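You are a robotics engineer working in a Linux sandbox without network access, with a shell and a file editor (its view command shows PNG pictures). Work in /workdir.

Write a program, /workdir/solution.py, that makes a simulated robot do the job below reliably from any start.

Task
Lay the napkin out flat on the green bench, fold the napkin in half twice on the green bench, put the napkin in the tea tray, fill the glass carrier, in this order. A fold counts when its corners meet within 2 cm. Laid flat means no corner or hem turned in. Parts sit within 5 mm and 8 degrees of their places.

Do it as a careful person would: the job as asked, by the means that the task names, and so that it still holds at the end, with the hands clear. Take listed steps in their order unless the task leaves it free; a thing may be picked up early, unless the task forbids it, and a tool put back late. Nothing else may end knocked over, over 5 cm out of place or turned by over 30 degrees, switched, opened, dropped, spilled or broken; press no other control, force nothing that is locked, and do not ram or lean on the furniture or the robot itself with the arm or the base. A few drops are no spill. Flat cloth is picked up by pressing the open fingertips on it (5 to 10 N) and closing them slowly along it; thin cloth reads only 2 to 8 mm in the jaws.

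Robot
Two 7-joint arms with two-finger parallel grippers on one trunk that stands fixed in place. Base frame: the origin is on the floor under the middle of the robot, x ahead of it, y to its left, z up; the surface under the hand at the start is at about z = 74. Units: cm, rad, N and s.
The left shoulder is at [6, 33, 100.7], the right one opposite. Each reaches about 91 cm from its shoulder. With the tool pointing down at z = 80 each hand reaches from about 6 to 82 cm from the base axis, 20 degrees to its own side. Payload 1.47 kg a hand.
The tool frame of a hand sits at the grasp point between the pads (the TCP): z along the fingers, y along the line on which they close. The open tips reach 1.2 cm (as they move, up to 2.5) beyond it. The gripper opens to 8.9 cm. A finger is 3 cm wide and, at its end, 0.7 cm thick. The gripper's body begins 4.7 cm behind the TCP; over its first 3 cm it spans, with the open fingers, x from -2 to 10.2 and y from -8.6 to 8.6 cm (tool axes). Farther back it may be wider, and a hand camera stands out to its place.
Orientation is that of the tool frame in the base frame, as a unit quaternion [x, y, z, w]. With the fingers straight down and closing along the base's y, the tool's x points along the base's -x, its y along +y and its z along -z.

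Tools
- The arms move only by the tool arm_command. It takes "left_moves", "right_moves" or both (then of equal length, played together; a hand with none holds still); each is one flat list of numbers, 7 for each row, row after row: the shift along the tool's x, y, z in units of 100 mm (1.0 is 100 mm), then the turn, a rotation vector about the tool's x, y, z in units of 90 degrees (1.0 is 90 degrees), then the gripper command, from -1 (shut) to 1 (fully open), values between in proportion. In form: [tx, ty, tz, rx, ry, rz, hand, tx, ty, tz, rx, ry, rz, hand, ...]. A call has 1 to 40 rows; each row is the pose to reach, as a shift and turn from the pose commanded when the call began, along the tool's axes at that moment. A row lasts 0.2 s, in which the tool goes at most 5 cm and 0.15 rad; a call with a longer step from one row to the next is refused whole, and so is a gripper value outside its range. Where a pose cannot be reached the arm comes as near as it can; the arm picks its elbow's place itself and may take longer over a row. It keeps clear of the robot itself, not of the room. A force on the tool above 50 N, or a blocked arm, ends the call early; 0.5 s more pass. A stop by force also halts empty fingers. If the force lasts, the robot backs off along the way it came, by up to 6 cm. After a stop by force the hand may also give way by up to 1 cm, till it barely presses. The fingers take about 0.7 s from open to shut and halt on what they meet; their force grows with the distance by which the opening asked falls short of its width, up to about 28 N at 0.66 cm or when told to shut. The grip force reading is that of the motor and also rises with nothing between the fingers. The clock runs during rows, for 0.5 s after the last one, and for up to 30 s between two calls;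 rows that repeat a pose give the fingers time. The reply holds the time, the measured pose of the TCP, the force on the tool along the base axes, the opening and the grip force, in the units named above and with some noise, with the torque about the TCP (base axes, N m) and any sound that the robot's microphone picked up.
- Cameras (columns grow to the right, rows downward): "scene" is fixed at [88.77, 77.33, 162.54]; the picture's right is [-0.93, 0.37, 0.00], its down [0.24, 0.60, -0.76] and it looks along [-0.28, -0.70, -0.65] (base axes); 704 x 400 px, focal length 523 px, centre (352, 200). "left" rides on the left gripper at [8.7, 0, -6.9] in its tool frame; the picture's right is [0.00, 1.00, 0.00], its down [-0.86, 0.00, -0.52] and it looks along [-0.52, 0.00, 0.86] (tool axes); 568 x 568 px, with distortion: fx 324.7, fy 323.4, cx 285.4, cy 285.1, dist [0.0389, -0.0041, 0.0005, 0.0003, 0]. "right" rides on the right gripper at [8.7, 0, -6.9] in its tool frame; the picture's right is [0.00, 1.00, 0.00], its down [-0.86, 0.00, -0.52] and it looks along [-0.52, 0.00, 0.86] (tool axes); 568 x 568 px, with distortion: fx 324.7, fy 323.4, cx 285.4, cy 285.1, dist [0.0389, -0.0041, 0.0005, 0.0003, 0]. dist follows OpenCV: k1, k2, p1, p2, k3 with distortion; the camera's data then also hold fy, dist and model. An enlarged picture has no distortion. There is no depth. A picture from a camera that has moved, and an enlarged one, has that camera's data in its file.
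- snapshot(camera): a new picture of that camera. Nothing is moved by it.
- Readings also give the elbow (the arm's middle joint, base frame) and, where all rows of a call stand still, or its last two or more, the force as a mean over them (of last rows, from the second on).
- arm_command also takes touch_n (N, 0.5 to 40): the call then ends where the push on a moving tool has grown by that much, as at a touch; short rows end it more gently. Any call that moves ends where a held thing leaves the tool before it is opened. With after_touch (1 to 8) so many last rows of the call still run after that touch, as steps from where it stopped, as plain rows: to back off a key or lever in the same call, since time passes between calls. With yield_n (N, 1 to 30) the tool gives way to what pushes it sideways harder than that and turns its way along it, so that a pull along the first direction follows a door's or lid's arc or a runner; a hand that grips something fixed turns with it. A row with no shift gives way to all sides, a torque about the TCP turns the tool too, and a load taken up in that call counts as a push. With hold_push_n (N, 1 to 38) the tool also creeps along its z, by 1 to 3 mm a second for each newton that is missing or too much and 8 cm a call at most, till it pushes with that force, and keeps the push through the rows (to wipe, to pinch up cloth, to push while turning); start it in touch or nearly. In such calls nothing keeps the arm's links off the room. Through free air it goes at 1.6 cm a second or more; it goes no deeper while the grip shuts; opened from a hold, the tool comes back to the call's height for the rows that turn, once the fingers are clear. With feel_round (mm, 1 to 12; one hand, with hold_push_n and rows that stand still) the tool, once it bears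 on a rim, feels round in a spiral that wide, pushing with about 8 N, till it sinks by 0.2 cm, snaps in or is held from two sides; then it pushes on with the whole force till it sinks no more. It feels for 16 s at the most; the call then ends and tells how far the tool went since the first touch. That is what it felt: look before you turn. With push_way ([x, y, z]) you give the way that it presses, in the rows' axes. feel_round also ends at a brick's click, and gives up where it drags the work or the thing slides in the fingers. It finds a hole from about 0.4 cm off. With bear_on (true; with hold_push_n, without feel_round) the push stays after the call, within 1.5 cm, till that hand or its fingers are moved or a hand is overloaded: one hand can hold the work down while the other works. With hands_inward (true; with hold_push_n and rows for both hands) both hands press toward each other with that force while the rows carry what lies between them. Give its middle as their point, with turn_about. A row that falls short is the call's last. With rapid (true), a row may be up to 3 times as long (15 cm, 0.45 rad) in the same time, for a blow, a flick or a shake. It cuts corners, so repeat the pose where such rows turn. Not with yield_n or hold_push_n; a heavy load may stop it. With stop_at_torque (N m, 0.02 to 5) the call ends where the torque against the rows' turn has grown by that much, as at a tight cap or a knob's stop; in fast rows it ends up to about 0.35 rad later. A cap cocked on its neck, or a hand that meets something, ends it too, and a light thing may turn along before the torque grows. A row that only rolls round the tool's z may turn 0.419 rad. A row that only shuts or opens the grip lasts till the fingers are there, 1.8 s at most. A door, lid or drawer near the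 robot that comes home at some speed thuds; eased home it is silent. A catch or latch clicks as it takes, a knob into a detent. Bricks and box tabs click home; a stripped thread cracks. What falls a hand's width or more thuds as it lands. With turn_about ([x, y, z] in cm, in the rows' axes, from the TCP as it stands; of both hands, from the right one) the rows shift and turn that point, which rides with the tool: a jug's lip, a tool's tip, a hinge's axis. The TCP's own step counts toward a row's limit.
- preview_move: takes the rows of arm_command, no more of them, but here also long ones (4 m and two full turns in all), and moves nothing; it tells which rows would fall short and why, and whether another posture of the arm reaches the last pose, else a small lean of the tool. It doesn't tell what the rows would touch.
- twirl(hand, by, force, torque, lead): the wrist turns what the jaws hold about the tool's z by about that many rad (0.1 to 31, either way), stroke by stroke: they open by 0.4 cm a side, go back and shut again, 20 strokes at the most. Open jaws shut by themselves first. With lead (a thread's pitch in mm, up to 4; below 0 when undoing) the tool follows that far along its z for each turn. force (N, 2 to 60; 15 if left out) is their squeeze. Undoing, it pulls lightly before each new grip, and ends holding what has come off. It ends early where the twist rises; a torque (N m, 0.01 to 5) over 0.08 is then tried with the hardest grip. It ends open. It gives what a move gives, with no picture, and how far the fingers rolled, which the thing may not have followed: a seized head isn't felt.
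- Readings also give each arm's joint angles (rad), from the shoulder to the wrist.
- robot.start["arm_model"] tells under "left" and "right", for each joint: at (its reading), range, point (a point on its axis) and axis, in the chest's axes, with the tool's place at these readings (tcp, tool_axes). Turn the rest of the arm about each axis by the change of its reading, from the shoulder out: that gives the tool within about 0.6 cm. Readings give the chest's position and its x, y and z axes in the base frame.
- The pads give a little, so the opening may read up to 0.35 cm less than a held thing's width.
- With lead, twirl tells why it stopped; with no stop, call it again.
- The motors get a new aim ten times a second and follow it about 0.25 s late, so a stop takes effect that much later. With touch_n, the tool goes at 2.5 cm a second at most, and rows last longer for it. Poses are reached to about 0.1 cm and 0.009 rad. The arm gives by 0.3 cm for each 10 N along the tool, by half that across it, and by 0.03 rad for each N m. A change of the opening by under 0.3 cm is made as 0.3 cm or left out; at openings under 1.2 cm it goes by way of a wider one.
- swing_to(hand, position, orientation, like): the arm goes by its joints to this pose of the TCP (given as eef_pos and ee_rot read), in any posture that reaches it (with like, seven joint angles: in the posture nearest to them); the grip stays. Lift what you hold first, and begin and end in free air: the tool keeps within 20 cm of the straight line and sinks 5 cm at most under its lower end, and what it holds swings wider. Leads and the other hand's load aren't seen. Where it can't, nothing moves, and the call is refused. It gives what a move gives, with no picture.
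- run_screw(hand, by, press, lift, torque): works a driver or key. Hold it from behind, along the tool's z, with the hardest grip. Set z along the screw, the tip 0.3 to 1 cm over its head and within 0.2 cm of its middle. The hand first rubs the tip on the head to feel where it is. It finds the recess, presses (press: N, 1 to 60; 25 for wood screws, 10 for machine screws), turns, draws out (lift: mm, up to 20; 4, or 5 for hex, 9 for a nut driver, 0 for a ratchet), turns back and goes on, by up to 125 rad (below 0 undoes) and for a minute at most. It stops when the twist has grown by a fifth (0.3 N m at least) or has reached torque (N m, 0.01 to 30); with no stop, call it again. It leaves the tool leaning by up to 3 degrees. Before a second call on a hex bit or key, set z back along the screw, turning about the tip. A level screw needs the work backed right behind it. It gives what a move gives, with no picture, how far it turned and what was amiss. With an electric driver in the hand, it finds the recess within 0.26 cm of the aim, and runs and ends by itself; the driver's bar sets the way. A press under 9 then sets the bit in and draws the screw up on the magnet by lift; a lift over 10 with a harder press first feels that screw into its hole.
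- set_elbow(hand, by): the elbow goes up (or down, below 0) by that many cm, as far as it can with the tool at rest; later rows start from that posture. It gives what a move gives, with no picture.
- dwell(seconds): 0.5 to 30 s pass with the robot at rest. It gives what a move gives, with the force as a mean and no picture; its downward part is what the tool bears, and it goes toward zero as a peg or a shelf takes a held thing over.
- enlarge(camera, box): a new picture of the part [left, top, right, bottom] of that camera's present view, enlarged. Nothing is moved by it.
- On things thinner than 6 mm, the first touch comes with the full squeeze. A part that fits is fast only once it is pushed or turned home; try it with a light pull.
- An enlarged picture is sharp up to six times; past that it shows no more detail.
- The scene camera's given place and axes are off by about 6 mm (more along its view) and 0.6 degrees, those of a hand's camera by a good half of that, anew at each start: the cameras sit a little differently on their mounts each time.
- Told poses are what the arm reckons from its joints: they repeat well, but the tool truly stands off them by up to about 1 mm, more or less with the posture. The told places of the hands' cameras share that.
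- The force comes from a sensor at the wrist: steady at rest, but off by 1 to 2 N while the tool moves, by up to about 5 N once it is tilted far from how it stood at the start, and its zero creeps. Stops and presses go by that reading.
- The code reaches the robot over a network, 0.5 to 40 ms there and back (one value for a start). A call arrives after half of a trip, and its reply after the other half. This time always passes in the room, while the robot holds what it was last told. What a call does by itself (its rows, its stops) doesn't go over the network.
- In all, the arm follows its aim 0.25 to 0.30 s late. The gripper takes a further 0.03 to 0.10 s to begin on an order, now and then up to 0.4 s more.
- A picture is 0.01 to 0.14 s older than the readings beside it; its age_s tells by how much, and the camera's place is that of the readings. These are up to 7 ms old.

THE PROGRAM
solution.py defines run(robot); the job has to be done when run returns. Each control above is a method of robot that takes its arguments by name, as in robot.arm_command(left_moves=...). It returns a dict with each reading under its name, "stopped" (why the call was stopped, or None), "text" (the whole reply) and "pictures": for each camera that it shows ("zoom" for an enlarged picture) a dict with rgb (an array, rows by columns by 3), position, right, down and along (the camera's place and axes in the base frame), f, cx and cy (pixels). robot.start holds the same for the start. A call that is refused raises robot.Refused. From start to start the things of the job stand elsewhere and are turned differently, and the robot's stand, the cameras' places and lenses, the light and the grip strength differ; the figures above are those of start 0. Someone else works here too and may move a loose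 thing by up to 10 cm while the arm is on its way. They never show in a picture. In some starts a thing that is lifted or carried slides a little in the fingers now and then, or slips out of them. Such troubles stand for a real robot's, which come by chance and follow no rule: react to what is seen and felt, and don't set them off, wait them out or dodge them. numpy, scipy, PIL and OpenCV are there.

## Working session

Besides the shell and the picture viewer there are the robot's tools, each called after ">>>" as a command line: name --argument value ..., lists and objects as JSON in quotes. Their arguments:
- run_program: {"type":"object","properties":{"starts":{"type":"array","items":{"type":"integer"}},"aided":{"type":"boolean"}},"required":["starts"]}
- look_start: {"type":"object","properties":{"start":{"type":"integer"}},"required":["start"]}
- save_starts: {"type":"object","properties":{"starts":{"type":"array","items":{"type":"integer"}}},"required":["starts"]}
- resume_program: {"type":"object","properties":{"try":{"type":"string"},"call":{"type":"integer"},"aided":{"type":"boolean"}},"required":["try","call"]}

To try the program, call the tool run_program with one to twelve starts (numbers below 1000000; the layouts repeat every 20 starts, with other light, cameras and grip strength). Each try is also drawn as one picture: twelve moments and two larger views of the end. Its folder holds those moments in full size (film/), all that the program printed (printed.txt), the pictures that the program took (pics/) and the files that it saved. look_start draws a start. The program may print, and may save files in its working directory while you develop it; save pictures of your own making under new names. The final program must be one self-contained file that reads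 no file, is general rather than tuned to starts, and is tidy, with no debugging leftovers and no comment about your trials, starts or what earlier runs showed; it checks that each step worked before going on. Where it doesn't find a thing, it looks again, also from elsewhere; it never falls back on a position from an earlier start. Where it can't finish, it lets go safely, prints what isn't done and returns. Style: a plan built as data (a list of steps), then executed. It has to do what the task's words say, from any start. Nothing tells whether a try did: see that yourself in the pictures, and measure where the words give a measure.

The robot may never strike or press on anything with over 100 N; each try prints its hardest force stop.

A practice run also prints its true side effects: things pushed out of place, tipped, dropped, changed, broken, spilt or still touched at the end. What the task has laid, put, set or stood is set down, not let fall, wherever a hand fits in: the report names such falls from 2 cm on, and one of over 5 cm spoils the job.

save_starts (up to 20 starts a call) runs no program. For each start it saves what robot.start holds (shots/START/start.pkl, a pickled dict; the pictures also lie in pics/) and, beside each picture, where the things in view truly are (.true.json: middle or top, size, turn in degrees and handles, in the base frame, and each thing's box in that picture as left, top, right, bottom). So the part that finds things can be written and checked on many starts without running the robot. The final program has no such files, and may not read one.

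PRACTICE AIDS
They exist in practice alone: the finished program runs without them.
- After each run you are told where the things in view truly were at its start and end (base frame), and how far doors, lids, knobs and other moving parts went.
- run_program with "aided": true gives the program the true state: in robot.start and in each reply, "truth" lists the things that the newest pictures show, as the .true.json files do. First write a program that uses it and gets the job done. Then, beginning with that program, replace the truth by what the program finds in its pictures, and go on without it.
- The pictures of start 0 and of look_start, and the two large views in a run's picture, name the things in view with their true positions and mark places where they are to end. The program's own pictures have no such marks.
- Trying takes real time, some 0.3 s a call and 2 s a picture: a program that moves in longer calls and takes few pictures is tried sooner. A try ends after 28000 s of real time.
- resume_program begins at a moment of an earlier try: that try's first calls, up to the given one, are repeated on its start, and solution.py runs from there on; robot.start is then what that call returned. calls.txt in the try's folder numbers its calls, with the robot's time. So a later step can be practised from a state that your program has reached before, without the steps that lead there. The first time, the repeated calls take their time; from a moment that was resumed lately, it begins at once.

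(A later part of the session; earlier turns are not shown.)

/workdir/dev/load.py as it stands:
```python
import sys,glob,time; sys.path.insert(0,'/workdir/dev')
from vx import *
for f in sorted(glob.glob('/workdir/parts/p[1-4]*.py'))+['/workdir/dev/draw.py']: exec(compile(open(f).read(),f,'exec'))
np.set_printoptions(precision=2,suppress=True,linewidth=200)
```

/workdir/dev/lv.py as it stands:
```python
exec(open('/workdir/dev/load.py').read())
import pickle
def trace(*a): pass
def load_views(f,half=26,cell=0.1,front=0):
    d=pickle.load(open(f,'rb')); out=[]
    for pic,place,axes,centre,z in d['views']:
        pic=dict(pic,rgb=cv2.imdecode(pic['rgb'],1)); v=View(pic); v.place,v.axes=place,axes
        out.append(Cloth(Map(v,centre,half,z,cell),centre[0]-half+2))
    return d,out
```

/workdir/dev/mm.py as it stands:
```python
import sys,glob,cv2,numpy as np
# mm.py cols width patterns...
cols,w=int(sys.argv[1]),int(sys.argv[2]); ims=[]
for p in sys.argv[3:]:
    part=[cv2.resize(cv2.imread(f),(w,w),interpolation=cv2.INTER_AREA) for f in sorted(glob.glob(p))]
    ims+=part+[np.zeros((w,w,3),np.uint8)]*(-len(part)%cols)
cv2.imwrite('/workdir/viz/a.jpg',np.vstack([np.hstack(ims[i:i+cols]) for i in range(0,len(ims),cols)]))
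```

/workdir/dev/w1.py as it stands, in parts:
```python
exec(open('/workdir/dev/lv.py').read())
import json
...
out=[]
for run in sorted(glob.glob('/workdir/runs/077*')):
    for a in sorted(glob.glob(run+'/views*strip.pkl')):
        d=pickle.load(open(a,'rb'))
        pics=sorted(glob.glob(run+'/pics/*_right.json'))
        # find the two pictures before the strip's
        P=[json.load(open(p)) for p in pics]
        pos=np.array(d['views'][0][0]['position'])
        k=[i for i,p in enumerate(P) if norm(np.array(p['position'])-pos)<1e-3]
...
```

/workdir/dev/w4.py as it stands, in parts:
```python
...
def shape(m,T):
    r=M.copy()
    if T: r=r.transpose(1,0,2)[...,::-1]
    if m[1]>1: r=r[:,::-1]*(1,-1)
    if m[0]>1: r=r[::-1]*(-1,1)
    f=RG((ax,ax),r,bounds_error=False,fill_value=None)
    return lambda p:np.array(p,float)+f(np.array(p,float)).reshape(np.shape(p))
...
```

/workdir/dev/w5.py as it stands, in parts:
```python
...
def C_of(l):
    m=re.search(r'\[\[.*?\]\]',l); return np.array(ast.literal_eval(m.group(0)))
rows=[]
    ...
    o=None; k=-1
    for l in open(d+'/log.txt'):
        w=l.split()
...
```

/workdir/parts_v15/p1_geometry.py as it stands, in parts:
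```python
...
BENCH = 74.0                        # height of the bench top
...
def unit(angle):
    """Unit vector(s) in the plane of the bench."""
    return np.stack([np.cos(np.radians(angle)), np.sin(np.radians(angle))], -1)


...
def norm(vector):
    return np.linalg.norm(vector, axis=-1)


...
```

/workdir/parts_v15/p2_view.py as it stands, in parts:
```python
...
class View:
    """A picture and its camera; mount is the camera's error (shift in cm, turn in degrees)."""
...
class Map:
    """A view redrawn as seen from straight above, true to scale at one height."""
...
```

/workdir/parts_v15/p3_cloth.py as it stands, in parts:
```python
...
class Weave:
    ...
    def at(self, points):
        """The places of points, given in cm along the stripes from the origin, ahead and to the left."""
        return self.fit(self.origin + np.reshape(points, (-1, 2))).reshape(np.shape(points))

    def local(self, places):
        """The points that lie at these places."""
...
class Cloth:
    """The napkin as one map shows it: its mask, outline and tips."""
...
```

View /workdir/viz/a.jpg

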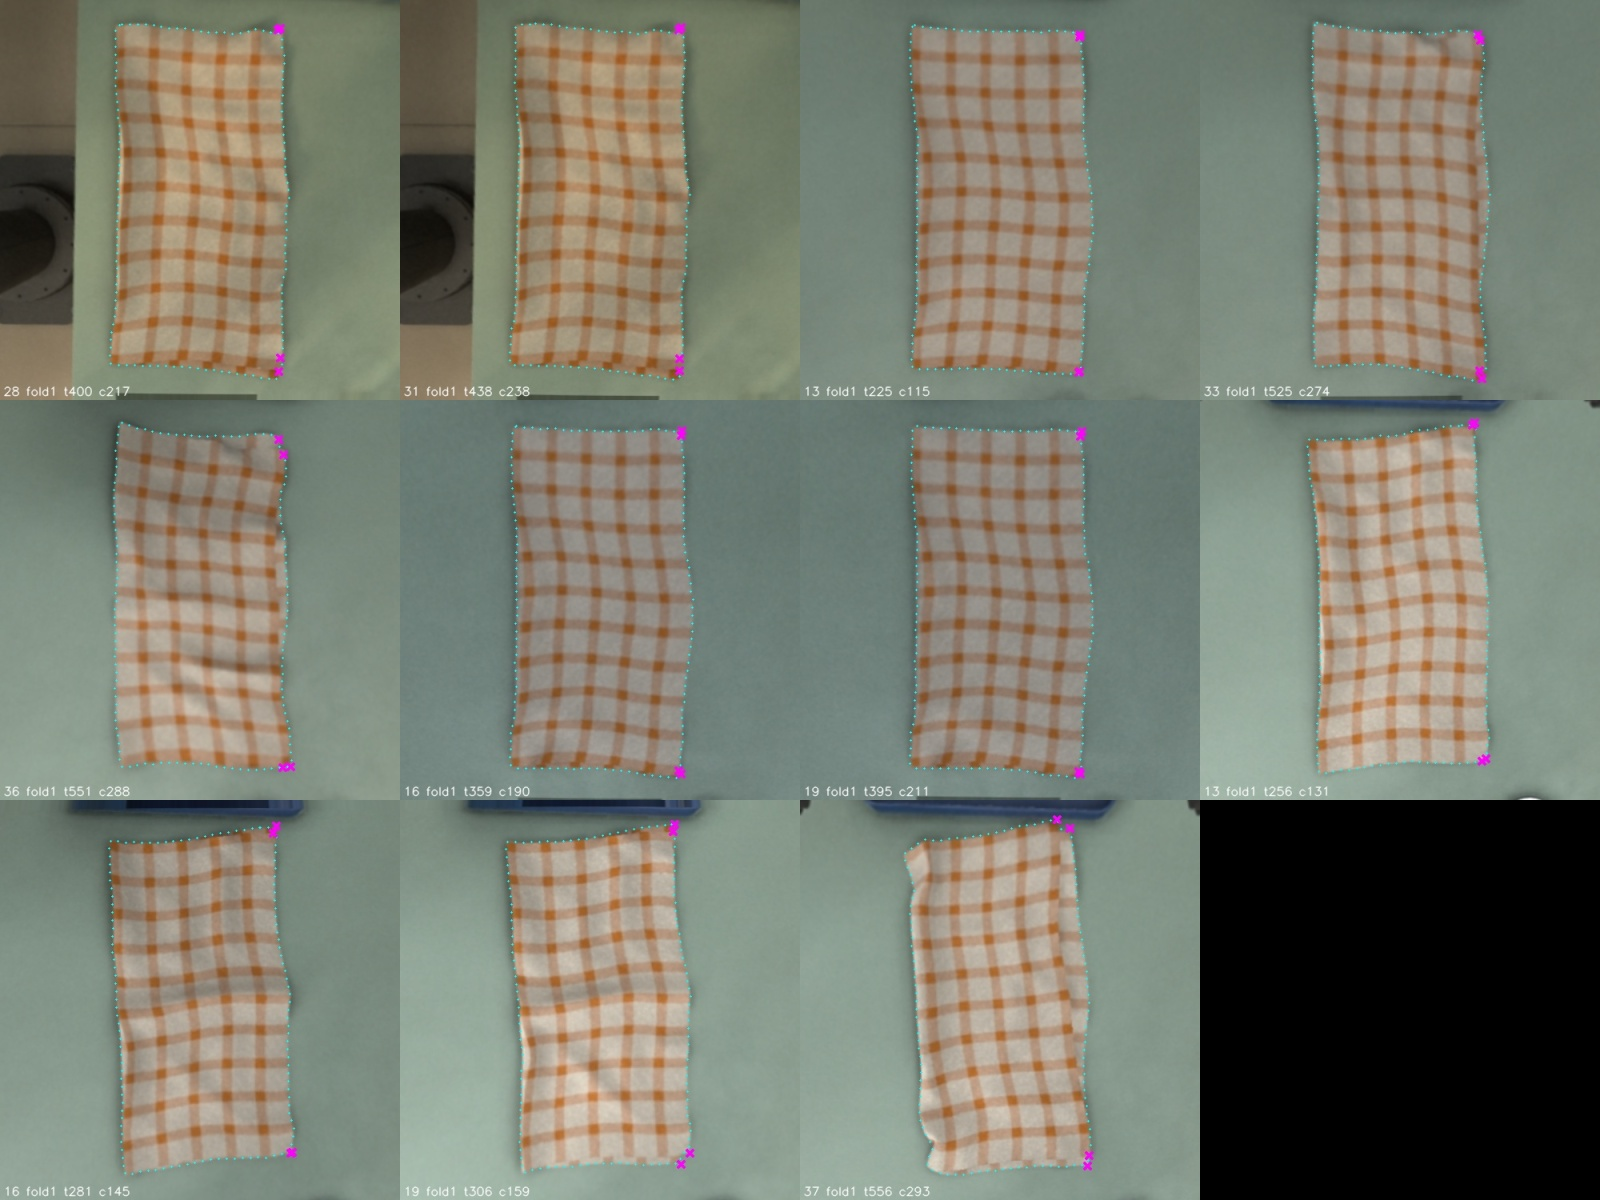

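```bash
cd /workdir; ls -d runs/07[0-9]* | cut -c6-8 | uniq -c | tr '\n' ' '; cat > dev/w6.py <<'EOF'
# class of every flat napkin before a fold, with the folds' results
exec(open('/workdir/dev/lv.py').read())
import json,re,ast,sys
from PIL import Image
np.set_printoptions(precision=1,suppress=True,linewidth=200,floatmode='fixed',sign=' ')
M=np.load('/workdir/viz/shape.npy'); g=np.stack(np.meshgrid(np.linspace(-15,15,11),np.linspace(-15,15,11),indexing='ij'),-1).reshape(-1,2); A=np.c_[g,np.ones(len(g))]
def unaff(r): r=r.reshape(-1,2); return r-A@np.linalg.lstsq(A,r,rcond=None)[0]
def canon(r,m,T):
    r=r.reshape(11,11,2).copy()
    if m[0]>1: r=r[::-1]*(-1,1)
    if m[1]>1: r=r[:,::-1]*(1,-1)
    if T: r=r.transpose(1,0,2)[...,::-1]
    return r
def klass(w):
    p=w.at(g); a,b=g,p-p.mean(0); U,S,Vt=np.linalg.svd(b.T@a); r=b@(U@Vt)-a; m=w.margins
    e=[np.sqrt(((unaff(canon(r,m,T))-unaff(M))**2).mean()) for T in (0,1)]
    bow=np.mean([[ (w.local(np.mean(w.at([(0,14.25),(0,-14.25)]),0)[None]))[0,0], (w.local(np.mean(w.at([(14.25,0),(-14.25,0)]),0)[None]))[0,1]]],0)
    return 'ACBD'[2*(m[0]>1)+(m[1]>1)]+str(int(np.argmin(e))),round(min(e),2),bow
def C_of(l):
    m=re.search(r'\[\[.*?\]\]',l); return np.array(ast.literal_eval(m.group(0)))
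rows=[]
for run in sorted(sum([glob.glob('/workdir/runs/'+s) for s in sys.argv[1:]],[])):
    pics=sorted(glob.glob(run+'/pics/*_right.json')); P=[json.load(open(p)) for p in pics]; log=open(run+'/log.txt').readlines(); last=-1
    for a in sorted(glob.glob(run+'/views*strip.pkl')):
        d=pickle.load(open(a,'rb')); pos=np.array(d['views'][0][0]['position'])
        fl=[i for i,l in enumerate(log) if l.split()[1:2]==['FLAT'] and float(l.split()[0])<d['t']]
        if not fl or fl[-1]==last: continue
        last=fl[-1]
        k=[i for i,p in enumerate(P) if norm(np.array(p['position'])-pos)<1e-3]
        if not k: continue
        pic0,place,axes,centre,z=d['views'][0]; told=np.array([pic0['right'],pic0['down'],pic0['along']],float)
        mount=np.r_[(place-pic0['position'])@told.T,Rotation.from_matrix(axes@np.linalg.inv(told)).as_rotvec(degrees=True)]
        ks=[]
        for j in (k[0]-2,k[0]-1):
            c=Cloth(Map(View(dict(P[j],rgb=np.array(Image.open(pics[j][:-4]+'png').convert('RGB'))),mount),centre+(8,0),27,BENCH+0.2),centre[0]-12)
            if c.found and c.weave: ks.append(klass(c.weave))
        if not ks: continue
        C=C_of(log[last])[:,:2]; C=C-C.mean(0); o=[(C@v).argmax() for v in ((1,1),(-1,1),(-1,-1),(1,-1))]; s=[]; n=0; got=0
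        for l in log[last+1:]:
            w=l.split()
            if len(w)<2: continue
            if w[1] in('FLAT','UNFOLD','FAIL'): break
            if w[1]=='lifted' and not got: s.append(' '.join(w[2:]))
            if w[1]=='hung' and w[2]=='way': way=float(w[3])
            if w[1]=='fold1' and 'pairs' in l and not got:
                C1=C_of(l[l.index('call'):])[o]; got=1; u=unit(way+180); ax=np.array([u,[-u[1],u[0]]]); s+=['L',(C1[1]-C1[0])[:2]@ax.T,'R',(C1[2]-C1[3])[:2]@ax.T]
            if w[1]=='shut' and got==1: s.append(l.split('shut')[1].split('call')[0].strip())
            if w[1] in('fold2','tray') and 'pairs' in l and got<3:
                E=C_of(l[l.index('call'):])[o]; v=unit(way+180); u=np.array([v[1],-v[0]]); Q=(E-E[0])[:,:2]@np.array([u,v]).T; got+=1
                s+=['|',Q[1],Q[2],Q[3],'%.2f'%norm(E[:,None]-E).max()]
        rows.append((ks[0][0],run[14:].replace('start',''),'%s'%[k[1] for k in ks],np.mean([k[2] for k in ks],0),*s))
for r in sorted(rows,key=lambda r:r[0]): print(*r)
EOF
python3 dev/w6.py '07[3467]*' | sed 's/np.float64//g'
```

```text
      1 070       1 071       1 072       1 073      12 074       1 075      12 076      12 077       1 078       1 079 A0 074_120 [(0.09), (0.09)] [ 0.7  0.4] [0.16, 0.19] L [-2.6  1.7] R [ 2.8  1.1]
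A1 077_142 [(0.09), (0.09)] [ 0.8  1.0] [0.2, 0.2] L [-0.9  0.1] R [ 0.0 -0.7] [0.53, 0.27] [0.32, 0.32] | [-1.2  0.3] [ 0.5 -2.7] [-1.2 -6.5] 6.80
A1 077_143 [(0.12), (0.11)] [ 0.8  1.0] [0.2, 0.2] L [-0.3 -0.8] R [-0.2 -0.5] [0.92, 0.27] [0.27, 0.27] | [-1.1  0.4] [-3.7  2.7] [-1.9 -0.6] 4.68
A1 077_152 [(0.1), (0.1)] [ 0.8  0.9] [0.19, 0.19] L [-0.9 -0.2] R [ 0.1 -0.6] [0.93, 0.28] [0.81, 0.28] [0.28, 0.28] | [-1.5  0.3] [ 0.4 -0.2] [ 0.6 -2.1] 3.24
B0 074_105 [(0.11), (0.11)] [-0.8  0.4] [0.16, 0.2] L [-1.2  2.1] R [-0.7  1.8]
B0 074_106 [(0.08), (0.08)] [-1.0  0.5] [0.2, 0.2] L [ 0.1  0.8] R [ 0.1  0.4] [0.27, 0.23] | [-2.9  2.9] [-1.2 -0.1] [-0.5 -1.1] 4.58
B0 074_107 [(0.08), (0.08)] [-0.7  0.4] [0.17, 0.2] L [-0.6  1.5] R [-0.5  1.0] [0.67, 0.2] | [-2.7  3.4] [-1.5  0.7] [ 0.4 -0.6] 5.00
B0 074_108 [(0.19), (0.18)] [-0.7  0.8] [0.15, 0.19] L [ 5.4  2.0] R [ 2.4 -0.9]
B0 074_113 [(0.13), (0.13)] [-0.4  0.6] [0.2, 0.2] L [ 0.6  0.6] R [-0.8  0.1] [0.33, 0.33] | [ 0.8  0.6] [-1.5 -0.5] [ 0.9 -0.9] 2.90
B0 074_117 [(0.16), (0.16)] [-1.0  0.2] [0.16, 0.2] L [ 1.5  0.7] R [-0.2  0.3] [0.28, 0.2] | [-2.9  3.1] [-1.6 -0.4] [-0.5 -1.9] 5.55
B0 076_129 [(0.1), (0.11)] [-1.0  0.5] [0.15, 0.2] L [-2.3  0.9] R [-0.0  1.1]
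B0 076_129 [(0.11), (0.11)] [-0.7  0.8] [0.2, 0.2] L [-2.5  0.8] R [ 0.3  0.1] [0.24, 0.27] | [-2.7  1.9] [-0.3 -0.2] [-0.5 -2.1] 4.57
B0 076_131 [(0.07), (0.07)] [-1.0  0.6] [0.16, 0.2] L [ 0.9  1.0] R [ 0.1  0.6] [0.56, 0.28] | [-0.8  1.5] [-2.4  1.3] [-1.6  0.7] 2.74 | [-0.7  1.0] [-2.3  0.6] [-1.9  0.6] 2.40
B0 076_136 [(0.09), (0.08)] [-0.8  0.3] [0.19, 0.19] L [ 0.1  0.7] R [ 0.3  0.0] [0.57, 0.19] | [ 0.6  1.0] [-2.9  2.2] [-0.2  0.3] 3.72
B0 076_137 [(0.09), (0.09)] [-1.0  0.4] [0.2, 0.2] L [ 0.1  0.3] R [ 0.1  0.2] [0.77, 0.29] | [ 0.5  0.2] [-2.1  0.3] [-1.8 -0.5] 2.61 | [ 0.8 -0.5] [-1.2  0.1] [-1.4 -0.0] 2.26
B0 076_139 [(0.07), (0.07)] [-0.6  0.4] [0.2, 0.2] L [-0.0  0.2] R [-0.3 -0.4] [0.62, 0.2] | [-6.0  4.5] [-6.8 -3.9] [-0.0  0.1] 8.46
B0 076_140 [(0.06), (0.06)] [-0.7  0.4] [0.2, 0.2] L [ 0.2  0.2] R [-0.3 -0.0] [0.33, 0.33] | [ 0.5  0.4] [-0.9  0.4] [-0.2 -0.5] 1.40 | [ 1.3  0.2] [  3.7  11.7] [  4.1  11.2] 12.25
B0 077_141 [(0.1), (0.08)] [-1.0  0.6] [0.2, 0.2] L [-0.1  1.3] R [-0.2  0.2] [0.29, 0.29] | [-0.1  1.7] [-1.3  0.4] [-0.8  0.1] 1.93 | [ 0.1  1.5] [-0.9 -0.3] [-0.4 -0.5] 2.06
B0 077_142 [(0.19), (0.2)] [-0.8  0.6] [0.15, 0.2] [0.2, 0.2] L [ 1.0  0.1] R [-0.1 -0.1] [0.27, 0.32] | [ 1.0  0.2] [-3.2  1.5] [-1.7 -0.5] 4.44
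B0 077_143 [(0.08), (0.09)] [-0.9  0.4] [0.2, 0.2] L [ 0.1 -0.1] R [-0.1  0.3] [0.24, 0.27] | [ 0.8  0.0] [-0.4 -0.0] [-0.5 -0.8] 1.53 | [ 1.0  0.2] [-0.1  0.1] [ 0.5 -1.8] 2.06
B0 077_147 [(0.08), (0.08)] [-0.9  0.5] [0.19, 0.19] L [ 0.2  0.3] R [-0.1  0.5] [0.25, 0.25] | [-0.6  1.6] [-1.1 -0.3] [-0.7 -0.9] 2.53
B0 077_152 [(0.14), (0.14)] [-0.9  0.5] [0.15, 0.19] [0.19, 0.19] L [ 0.7  0.4] R [ 0.1 -0.6] [0.31, 0.28] | [ 1.0  0.2] [-3.5 -0.3] [-1.0 -0.7] 4.53
B1 074_120 [(0.13), (0.13)] [-0.5  0.4] [0.19, 0.19] L [ 3.0  0.6] R [ 3.1 -0.4]
B1 074_120 [(0.1), (0.1)] [-0.5  0.6] [0.19, 0.13] L [ 0.8  1.8] R [-6.0 -1.7]
B1 077_144 [(0.07), (0.07)] [-0.7  0.9] [0.19, 0.19] L [ 0.2 -0.1] R [-0.4  0.2] [0.29, 0.24] | [-0.8  2.2] [ 0.1  0.3] [ 1.2 -0.7] 3.59
C0 074_103 [(0.18), (0.15)] [ 0.3 -0.5] [0.16, 0.2] L [-1.4  1.8] R [ 0.5  1.7]
C0 074_103 [(0.13), (0.12)] [ 0.6 -0.5] [0.2, 0.2] L [-0.3  0.8] R [-0.7  0.8] [0.29, 0.29] | [-1.2  1.6] [-4.6  2.3] [-3.3  2.4] 5.11
C0 074_106 [(0.12), (0.12)] [ 0.8 -0.7] [0.2, 0.2] L [ 1.9 -0.5] R [ 0.4 -0.7] [1.09, 0.23] | [ 4.6 -1.3] [ 3.6 -2.0] [ 3.6 -3.4] 4.96
C0 076_134 [(0.11), (0.1)] [ 0.6 -0.5] [0.19, 0.19] L [ 0.6  1.1] R [-0.9  0.5] [0.29, 0.29] | [-0.5  1.6] [ 0.3 -0.2] [ 1.9 -0.7] 3.38
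C0 077_145 [(0.09), (0.08)] [ 1.0 -0.5] [0.2, 0.2] L [-0.8  0.4] R [-2.1  2.6] [0.29, 0.29] | [-0.4  0.9] [-2.9 -1.8] [ 0.9 -1.6] 3.89
C0 077_148 [(0.09), (0.1)] [ 0.5 -0.4] [0.19, 0.19] L [-0.2  1.0] R [ 1.3  0.9] [0.28, 0.31] | [-1.1  2.3] [ 0.4 -0.1] [ 0.0 -0.5] 3.07
C0 077_150 [(0.05), (0.04)] [ 0.8 -0.6] [0.23, 0.2] L [-0.3  0.8] R [ 0.1  0.7] [0.29, 0.29] | [-0.4  2.4] [ 1.1  0.2] [ 1.1 -0.4] 3.26
D1 076_122 [(0.1), (0.1)] [-0.3 -0.5] [0.2, 0.2] L [-0.0  0.1] R [-2.2 -2.8]
D1 076_122 [(0.09), (0.09)] [-0.4 -0.6] [0.2, 0.2] L [-0.1  0.4] R [ 0.1 -0.2] [0.76, 0.28] | [-0.1  0.8] [-3.8  0.5] [-2.9 -1.4] 3.85
D1 076_125 [(0.14), (0.15)] [-0.1 -0.6] [0.19, 0.19] L [-0.2 -0.4] R [-0.1 -0.9] [0.24, 0.67] | [-0.2  0.3] [ 0.5 -0.4] [ 1.7 -2.7] 3.59
D1 076_128 [(0.07), (0.07)] [-0.6 -0.8] [0.2, 0.2] L [-0.5  1.2] R [ 1.6 -3.2]
D1 076_128 [(0.16), (0.16)] [-1.0 -0.7] [0.2, 0.2] L [-0.8 -0.6] R [ 1.6 -1.1] [0.28, 0.28] | [-0.5 -0.1] [-2.1  0.1] [-1.7 -0.5] 2.19 | [-0.4 -0.5] [-1.0  0.7] [-1.2 -2.2] 2.91
D1 076_132 [(0.14), (0.14)] [-0.0 -0.7] [0.19, 0.19] L [ 0.0 -0.2] R [ 0.2 -1.1] [0.27, 0.32] | [ 0.4  0.0] [ 0.8  1.0] [ 0.9 -0.7] 1.71 | [ 0.2  0.7] [ 1.1  1.4] [ 1.1 -0.3] 1.91
D1 076_139 [(0.14), (0.14)] [-0.1 -0.6] [0.2, 0.2] L [-0.1  0.1] R [-0.4 -0.9] [0.27, 0.86] | [-4.3  3.4] [-5.9  1.2] [ 0.9 -3.5] 8.60
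D1 077_145 [(0.18), (0.17)] [-0.0 -0.6] [0.2, 0.2] L [-0.4 -0.0] R [-0.1 -1.3] [0.29, 0.29] | [-3.2  1.7] [-0.3  1.9] [ 0.5 -0.7] 4.43
D1 077_146 [(0.05), (0.05)] [-0.5 -0.7] [0.2, 0.2] L [ 2.5 -1.2] R [-0.3 -2.1] [0.4, 0.28] | [ 1.7 -0.2] [ 2.3  4.7] [ 3.6  1.3] 5.35
D1 077_148 [(0.09), (0.09)] [-0.4 -0.5] [0.19, 0.19] L [-0.4  0.2] R [ 0.2 -0.2] [0.68, 0.28] [0.87, 0.31] [0.31, 0.28] | [-2.5  2.2] [ 2.0  2.2] [ 2.6 -0.1] 5.60
D1 077_151 [(0.07), (0.07)] [-0.4 -0.7] [0.21, 0.21] L [-0.1 -0.5] R [-0.2 -0.6] [0.37, 0.28] | [-1.6  0.4] [ 2.5  1.7] [ 3.0 -0.4] 4.69
```

```bash
cd /workdir; for r in 074_start105 074_start106 074_start107 074_start108 074_start113 074_start117 076_start129 076_start131 076_start136 076_start137 076_start139 076_start140 077_start141 077_start142 077_start143 077_start147 077_start152 074_start120 074_start103; do echo "$r $(awk '/ EXP /{e=$0} / weaves /{w=1; print substr(e,index(e,"shift1"),12), substr($0,index($0,"weaves")+7,100)} /lifted/&&w{print "   ", $0; w=0}' runs/$r/log.txt | tr '\n' ' ' | cut -c1-330)"; done; diff <(sed -n '/def fold_once/,/def fold_again/p' runs/074_start105/solution.py) <(sed -n '/def fold_once/,/def fold_again/p' parts/p9_fold.py)
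```

```text
074_start105 shift1: 0.6, [(100, [2.89, 0.46], [50.19, -18.35]), (100, [2.89, 0.46], [50.27, -18.53])]     136 lifted [0.16, 0.2] 
074_start106 shift1: 0.6, [(100, [2.89, 0.46], [50.03, -30.7]), (100, [2.89, 0.46], [49.9, -30.77])]     136 lifted [0.2, 0.2] shift1: 0.6, [(100, [0.46, 2.89], [48.74, -26.51]), (100, [0.46, 2.89], [48.64, -26.51])]     365 lifted [0.2, 0.2] 
074_start107 shift1: 0.3, [(100, [2.89, 0.46], [50.68, -27.16]), (100, [2.89, 0.46], [50.19, -27.47])]     269 lifted [0.17, 0.2] 
074_start108 shift1: 0.3, [(100, [2.89, 0.46], [53.82, -18.98]), (100, [2.89, 0.46], [53.74, -18.95])]     655 lifted [0.15, 0.19] 
074_start113 shift1: 0.3, [(100, [2.89, 0.46], [49.81, -14.97]), (100, [2.89, 0.46], [50., -15.05])]     348 lifted [0.2, 0.2] 
074_start117 shift1: 0.3, [(100, [2.89, 0.46], [50.04, -15.22]), (100, [2.89, 0.46], [50.05, -15.29])]     162 lifted [0.16, 0.2] 
076_start129 shift1: 0.25 [(100, [2.89, 0.46], [49.54, -22.54]), (100, [2.89, 0.46], [49.28, -22.74])]     240 lifted [0.15, 0.2] shift1: 0.25 [(99, [2.89, 0.46], [49.06, -23.19]), (99, [2.89, 0.46], [49.36, -22.97])]     354 lifted [0.2, 0.2] 
076_start131 shift1: 0.25 [(100, [2.89, 0.46], [50.81, -15.39]), (100, [2.89, 0.46], [50.83, -15.3])]     215 lifted [0.16, 0.2] 
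076_start136 shift1: 0.25 [(100, [2.89, 0.46], [50.52, -13.24]), (100, [2.89, 0.46], [50.7, -12.8])]     261 lifted [0.19, 0.19] 
076_start137 shift1: 0.25 [(100, [2.89, 0.46], [49.97, -11.58]), (100, [2.89, 0.46], [50.15, -11.59])]     236 lifted [0.2, 0.2] 
076_start139 shift1: 0.25 [(100, [2.89, 2.89], [50.4, -33.16]), (100, [2.89, 2.89], [50.5, -33.06])]     222 lifted [0.2, 0.2] shift1: 0.25 [(100, [2.89, 0.46], [50.11, -31.8]), (100, [2.89, 0.46], [50.21, -31.7])]     403 lifted [0.2, 0.2] 
076_start140 shift1: 0.25 [(100, [2.89, 0.46], [50.48, -18.05]), (100, [2.89, 0.46], [50.46, -18.04])]     369 lifted [0.2, 0.2] 
077_start141 shift1: 0.25 [(100, [2.89, 0.46], [49.79, -14.71]), (100, [2.89, 0.46], [49.99, -15.22])]     380 lifted [0.2, 0.2] 
077_start142 shift1: 0.25 [(100, [2.89, 0.46], [50.03, -9.43]), (100, [2.89, 0.46], [50.03, -9.21])]     260 lifted [0.15, 0.2] shift1: 0.25 [(100, [2.89, 0.46], [49.83, -9.14]), (100, [2.89, 0.46], [49.91, -9.36])]     285 lifted [0.2, 0.2] shift1: 0.25 [(100, [0.46, 0.46], [48.54, -13.53]), (100, [0.46, 0.46], [48.44, -13.13])]     451 lif
077_start143 shift1: 0.25 [(100, [2.89, 0.46], [49.69, -20.64]), (100, [2.89, 0.46], [49.47, -20.54])]     205 lifted [0.2, 0.2] shift1: 0.25 [(100, [0.46, 0.46], [48.01, -19.17]), (100, [0.46, 0.46], [48.11, -19.27])]     500 lifted [0.2, 0.2] 
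077_start147 shift1: 0.25 [(100, [2.89, 0.46], [49.64, -25.75]), (100, [2.89, 0.46], [49.54, -25.36])]     337 lifted [0.19, 0.19] 
077_start152 shift1: 0.25 [(100, [2.89, 0.46], [50.04, -15.14]), (100, [2.89, 0.46], [50.14, -15.52])]     221 lifted [0.15, 0.19] shift1: 0.25 [(100, [2.89, 0.46], [50.35, -14.93]), (100, [2.89, 0.46], [50.45, -15.33])]     250 lifted [0.19, 0.19] shift1: 0.25 [(100, [0.46, 0.46], [48.91, -16.14]), (100, [0.46, 0.46], [48.91, -15.83])]     
074_start120 shift1: 0.3, [(100, [2.89, 0.46], [50.06, -20.83]), (100, [2.89, 0.46], [50.26, -20.73])]     156 lifted [0.16, 0.19] shift1: 0.6, [(100, [2.89, 0.46], [51.19, -19.69]), (100, [2.89, 0.46], [51.38, -19.69])]     468 lifted [0.19, 0.19] shift1: 0.6, [(100, [2.89, 0.46], [50.73, -19.91]), (100, [2.89, 0.46], [50.43, -20.03])]     
074_start103 shift1: 0.6, [(100, [0.46, 2.89], [47.47, -18.42]), (100, [0.46, 2.89], [47.56, -18.23])]     393 lifted [0.16, 0.2] shift1: 0.3, [(100, [0.46, 2.89], [47.74, -19.57]), (100, [0.46, 2.89], [47.83, -19.38])]     535 lifted [0.2, 0.2] 
2,8c2,7
<         weaves = [cloth.weave for cloth in self.bench.see_both_ways(42, BENCH + 0.2) if cloth.weave]
<         trace("   weaves", [(len(w.found), w.margins, w.at((0, 0))) for w in weaves])  # DBG
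<         if not weaves:
<             raise Failure("the napkin does not lie smooth")
<         self.margins = weaves[0].margins
<         centre, turn = self.bench.free_spot()
<         for inside in (2.5, 3.5, 4.5):
---
>         for inside in (2.5, 3.3, 2.9, 3.7, 4.5):
>             weaves = [cloth.weave for cloth in self.bench.see_both_ways(44, BENCH + 0.2) if cloth.weave]
>             trace("   weaves", [(len(w.found), w.margins, w.at((0, 0))) for w in weaves])  # DBG
>             if not weaves:
>                 raise Failure("the napkin does not lie smooth")
>             self.margins, (centre, self.ahead) = weaves[0].margins, self.bench.free_spot()
11c10
<                 points = [(ahead + EXP["shift1"], SIDE[hand] * (NAPKIN / 2 - inside)) for ahead in (-3, 0, 3)]
---
>                 points = [(ahead + LEAD[0], SIDE[hand] * (NAPKIN / 2 - inside)) for ahead in (-3, 0, 3)]
16,20c15,18
<                 end = self.runway(holds, centre - 14 * unit(turn), turn + 180, NAPKIN)
<                 if end is not None:
<                     self.take(holds, self.fingers.pinch)
<                     return self.drape(holds, end, turn + 180, [(RUN, 1.8, 0.6), (14, -1.2, 14.0), (7, -5.2, 14.0)])
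<         raise Failure("there is no room for the first fold")
---
>                 end = self.runway(holds, centre - 14 * unit(self.ahead), self.ahead + 180, NAPKIN)
>                 if end is not None and self.take(holds, self.fingers.pinch, 0.175, 0.5):
>                     return self.drape(holds, end, self.ahead + 180)
>         raise Failure("the fingers got no even hold on the napkin's middle")
```

```bash
cd /workdir; python3 dev/mm.py 5 320 'runs/077_start146/d*top.jpg' ; cp viz/a.jpg viz/b.jpg; python3 dev/mm.py 5 320 'runs/077_start151/d[23]*top.jpg' 'runs/077_start150/d[12]*top.jpg'; grep -h "holds\|taut\|kite" runs/077_start146/log.txt | cut -c1-260 | head -30
```

```text
93 holds 30.77 None any {right: ([42.47, -35.1], 0.91, (0, 1), [65., 0., 0.], 155)} None
110 kite 1 run 54 call 54 truth [[62.9, -41.9, 74.3], [34.4, -41.2, 77.3], [60.3, -41.3, 75.2], [61.4, -9.7, 75.7]] 0.46 79.0
112 holds 13.55 180.0 hem {left: ([31.68, -40.81], 0.91, (0, 1), [162., 40., -13.], 252), right: ([63.23, -42.2], 0.92, (1, 1), [274., 0., -0.], 4)} {left: -8.52e-14, right: 180.0}
123 holds 26.14 0.0 any {left: ([60.99, -12.05], 0.0, (0, 0), [188., 28., 4.], 98), right: ([62.23, -43.12], 0.93, (1, 1), [178., -0., 0.], 268)} {left: 185.94, right: 175.85}
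138 taut 22.04 run 35 [0.24, 0.36]
150 holds 26.03 0.0 any {left: ([64.46, -13.26], 0.0, (0, 0), [147., 18., -11.], 57), right: ([65.94, -43.04], 0.93, (1, 1), [176., -0., -0.], 266)} {left: 144.31, right: 172.79}
165 taut 23.66 run 35 [0.24, 0.36]
176 holds 25.93 0.0 any {left: ([67.02, -13.61], 0.0, (0, 0), [154., 25., -12.], 64), right: ([65.8, -44.2], 0.93, (1, 1), [173., 0., -0.], 263)} {left: 155.91, right: 175.16}
189 taut 23.06 run 35 [0.32, 0.36]
200 holds 24.71 0.0 any {left: ([65.07, -13.21], 0.17, (0, 1), [153., 19., -9.], 63), right: ([65.98, -44.47], 0.93, (1, 1), [176., -0., -0.], 266)} {left: 151.50, right: 173.85}
212 taut 22.73 run 35 [0.28, 0.36]
223 holds 24.02 0.0 any {left: ([65.09, -13.36], 0.0, (0, 0), [159., 20., -8.], 69), right: ([65.9, -43.91], 0.93, (1, 1), [174., -0., -0.], 264)} {left: 157.26, right: 172.52}
235 holds 25.57 0.0 any {left: ([65.96, -13.02], 0.0, (0, 0), [157., 19., -8.], 67), right: ([68.68, -43.76], 0.92, (1, 1), [197., -0., -0.], 287)} {left: 151.63, right: 191.58}
251 taut 24.24 run 35 [0.32, 0.76]
261 holds 24.76 0.0 any {left: ([65.39, -13.87], 0.52, (0, 1), [155., 19., -9.], 65), right: ([66.8, -45.36], 0.92, (1, 1), [191., -0., -0.], 281)} {left: 152.17, right: 188.79}
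275 taut 23.98 run 35 [0.32, 0.76]
286 holds 24.44 0.0 any {left: ([64.22, -14.03], 0.0, (0, 0), [153., 19., -10.], 63), right: ([66.75, -44.51], 0.92, (1, 1), [189., 0., -0.], 279)} {left: 148.19, right: 184.30}
302 taut 24.74 run 35 [0.36, 0.76]
314 holds 25.09 0.0 any {left: ([42.4, -12.49], 0.73, (0, 1), [158., -0., 0.], 68), right: ([66.11, -45.79], 0.92, (1, 1), [184., -0., -0.], 274)} {left: 122.31, right: 148.78}
331 taut 39.21 run 37 [0.28, 0.72]
342 holds 9.57 180.0 hem {left: ([41.46, -29.04], 0.93, (1, 0), [138., 5., -5.], 228), right: ([64.43, -50.3], 0.92, (1, 1), [149., 0., -0.], 239)} {left: 92.12, right: 99.03}
352 holds 27.52 180.0 any {left: ([41.33, -28.86], 0.91, (1, 0), [138., 5., -5.], 228), right: ([65.74, -49.06], 0.46, (1, 1), [249., -0., -0.], 339)} {left: 87.78, right: 198.98}
368 taut 25.72 run 40 [0.16, 0.28]
380 holds 17.08 180.0 hem {left: ([63.75, -16.55], 0.93, (0, 0), [2., 28., 1.], 92), right: ([31.26, -15.44], 0.91, (1, 0), [175., -0., 0.], 85)} {left: 104.44, right: 267.15}
391 holds 10.06 180.0 hem {left: ([33.21, -13.88], 0.61, (1, 0), [177., -0., 0.], 87), right: ([32.84, -42.08], 0.44, (1, 1), [181., -0., -0.], 271)} {left: 180.0, right: 179.99}
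407 taut 28.02 run 40 [0.24, 0.16]
476 holds 5.36 0.0 hem {left: ([66.35, -14.44], 0.96, (0, 0), [175., 28., -2.], 85), right: ([60.98, -47.64], 0.73, (0, 1), [169., -0., 0.], 259)} {left: 180.0, right: 179.99}
490 taut 27.56 run 36 [0.16, 0.2]
```

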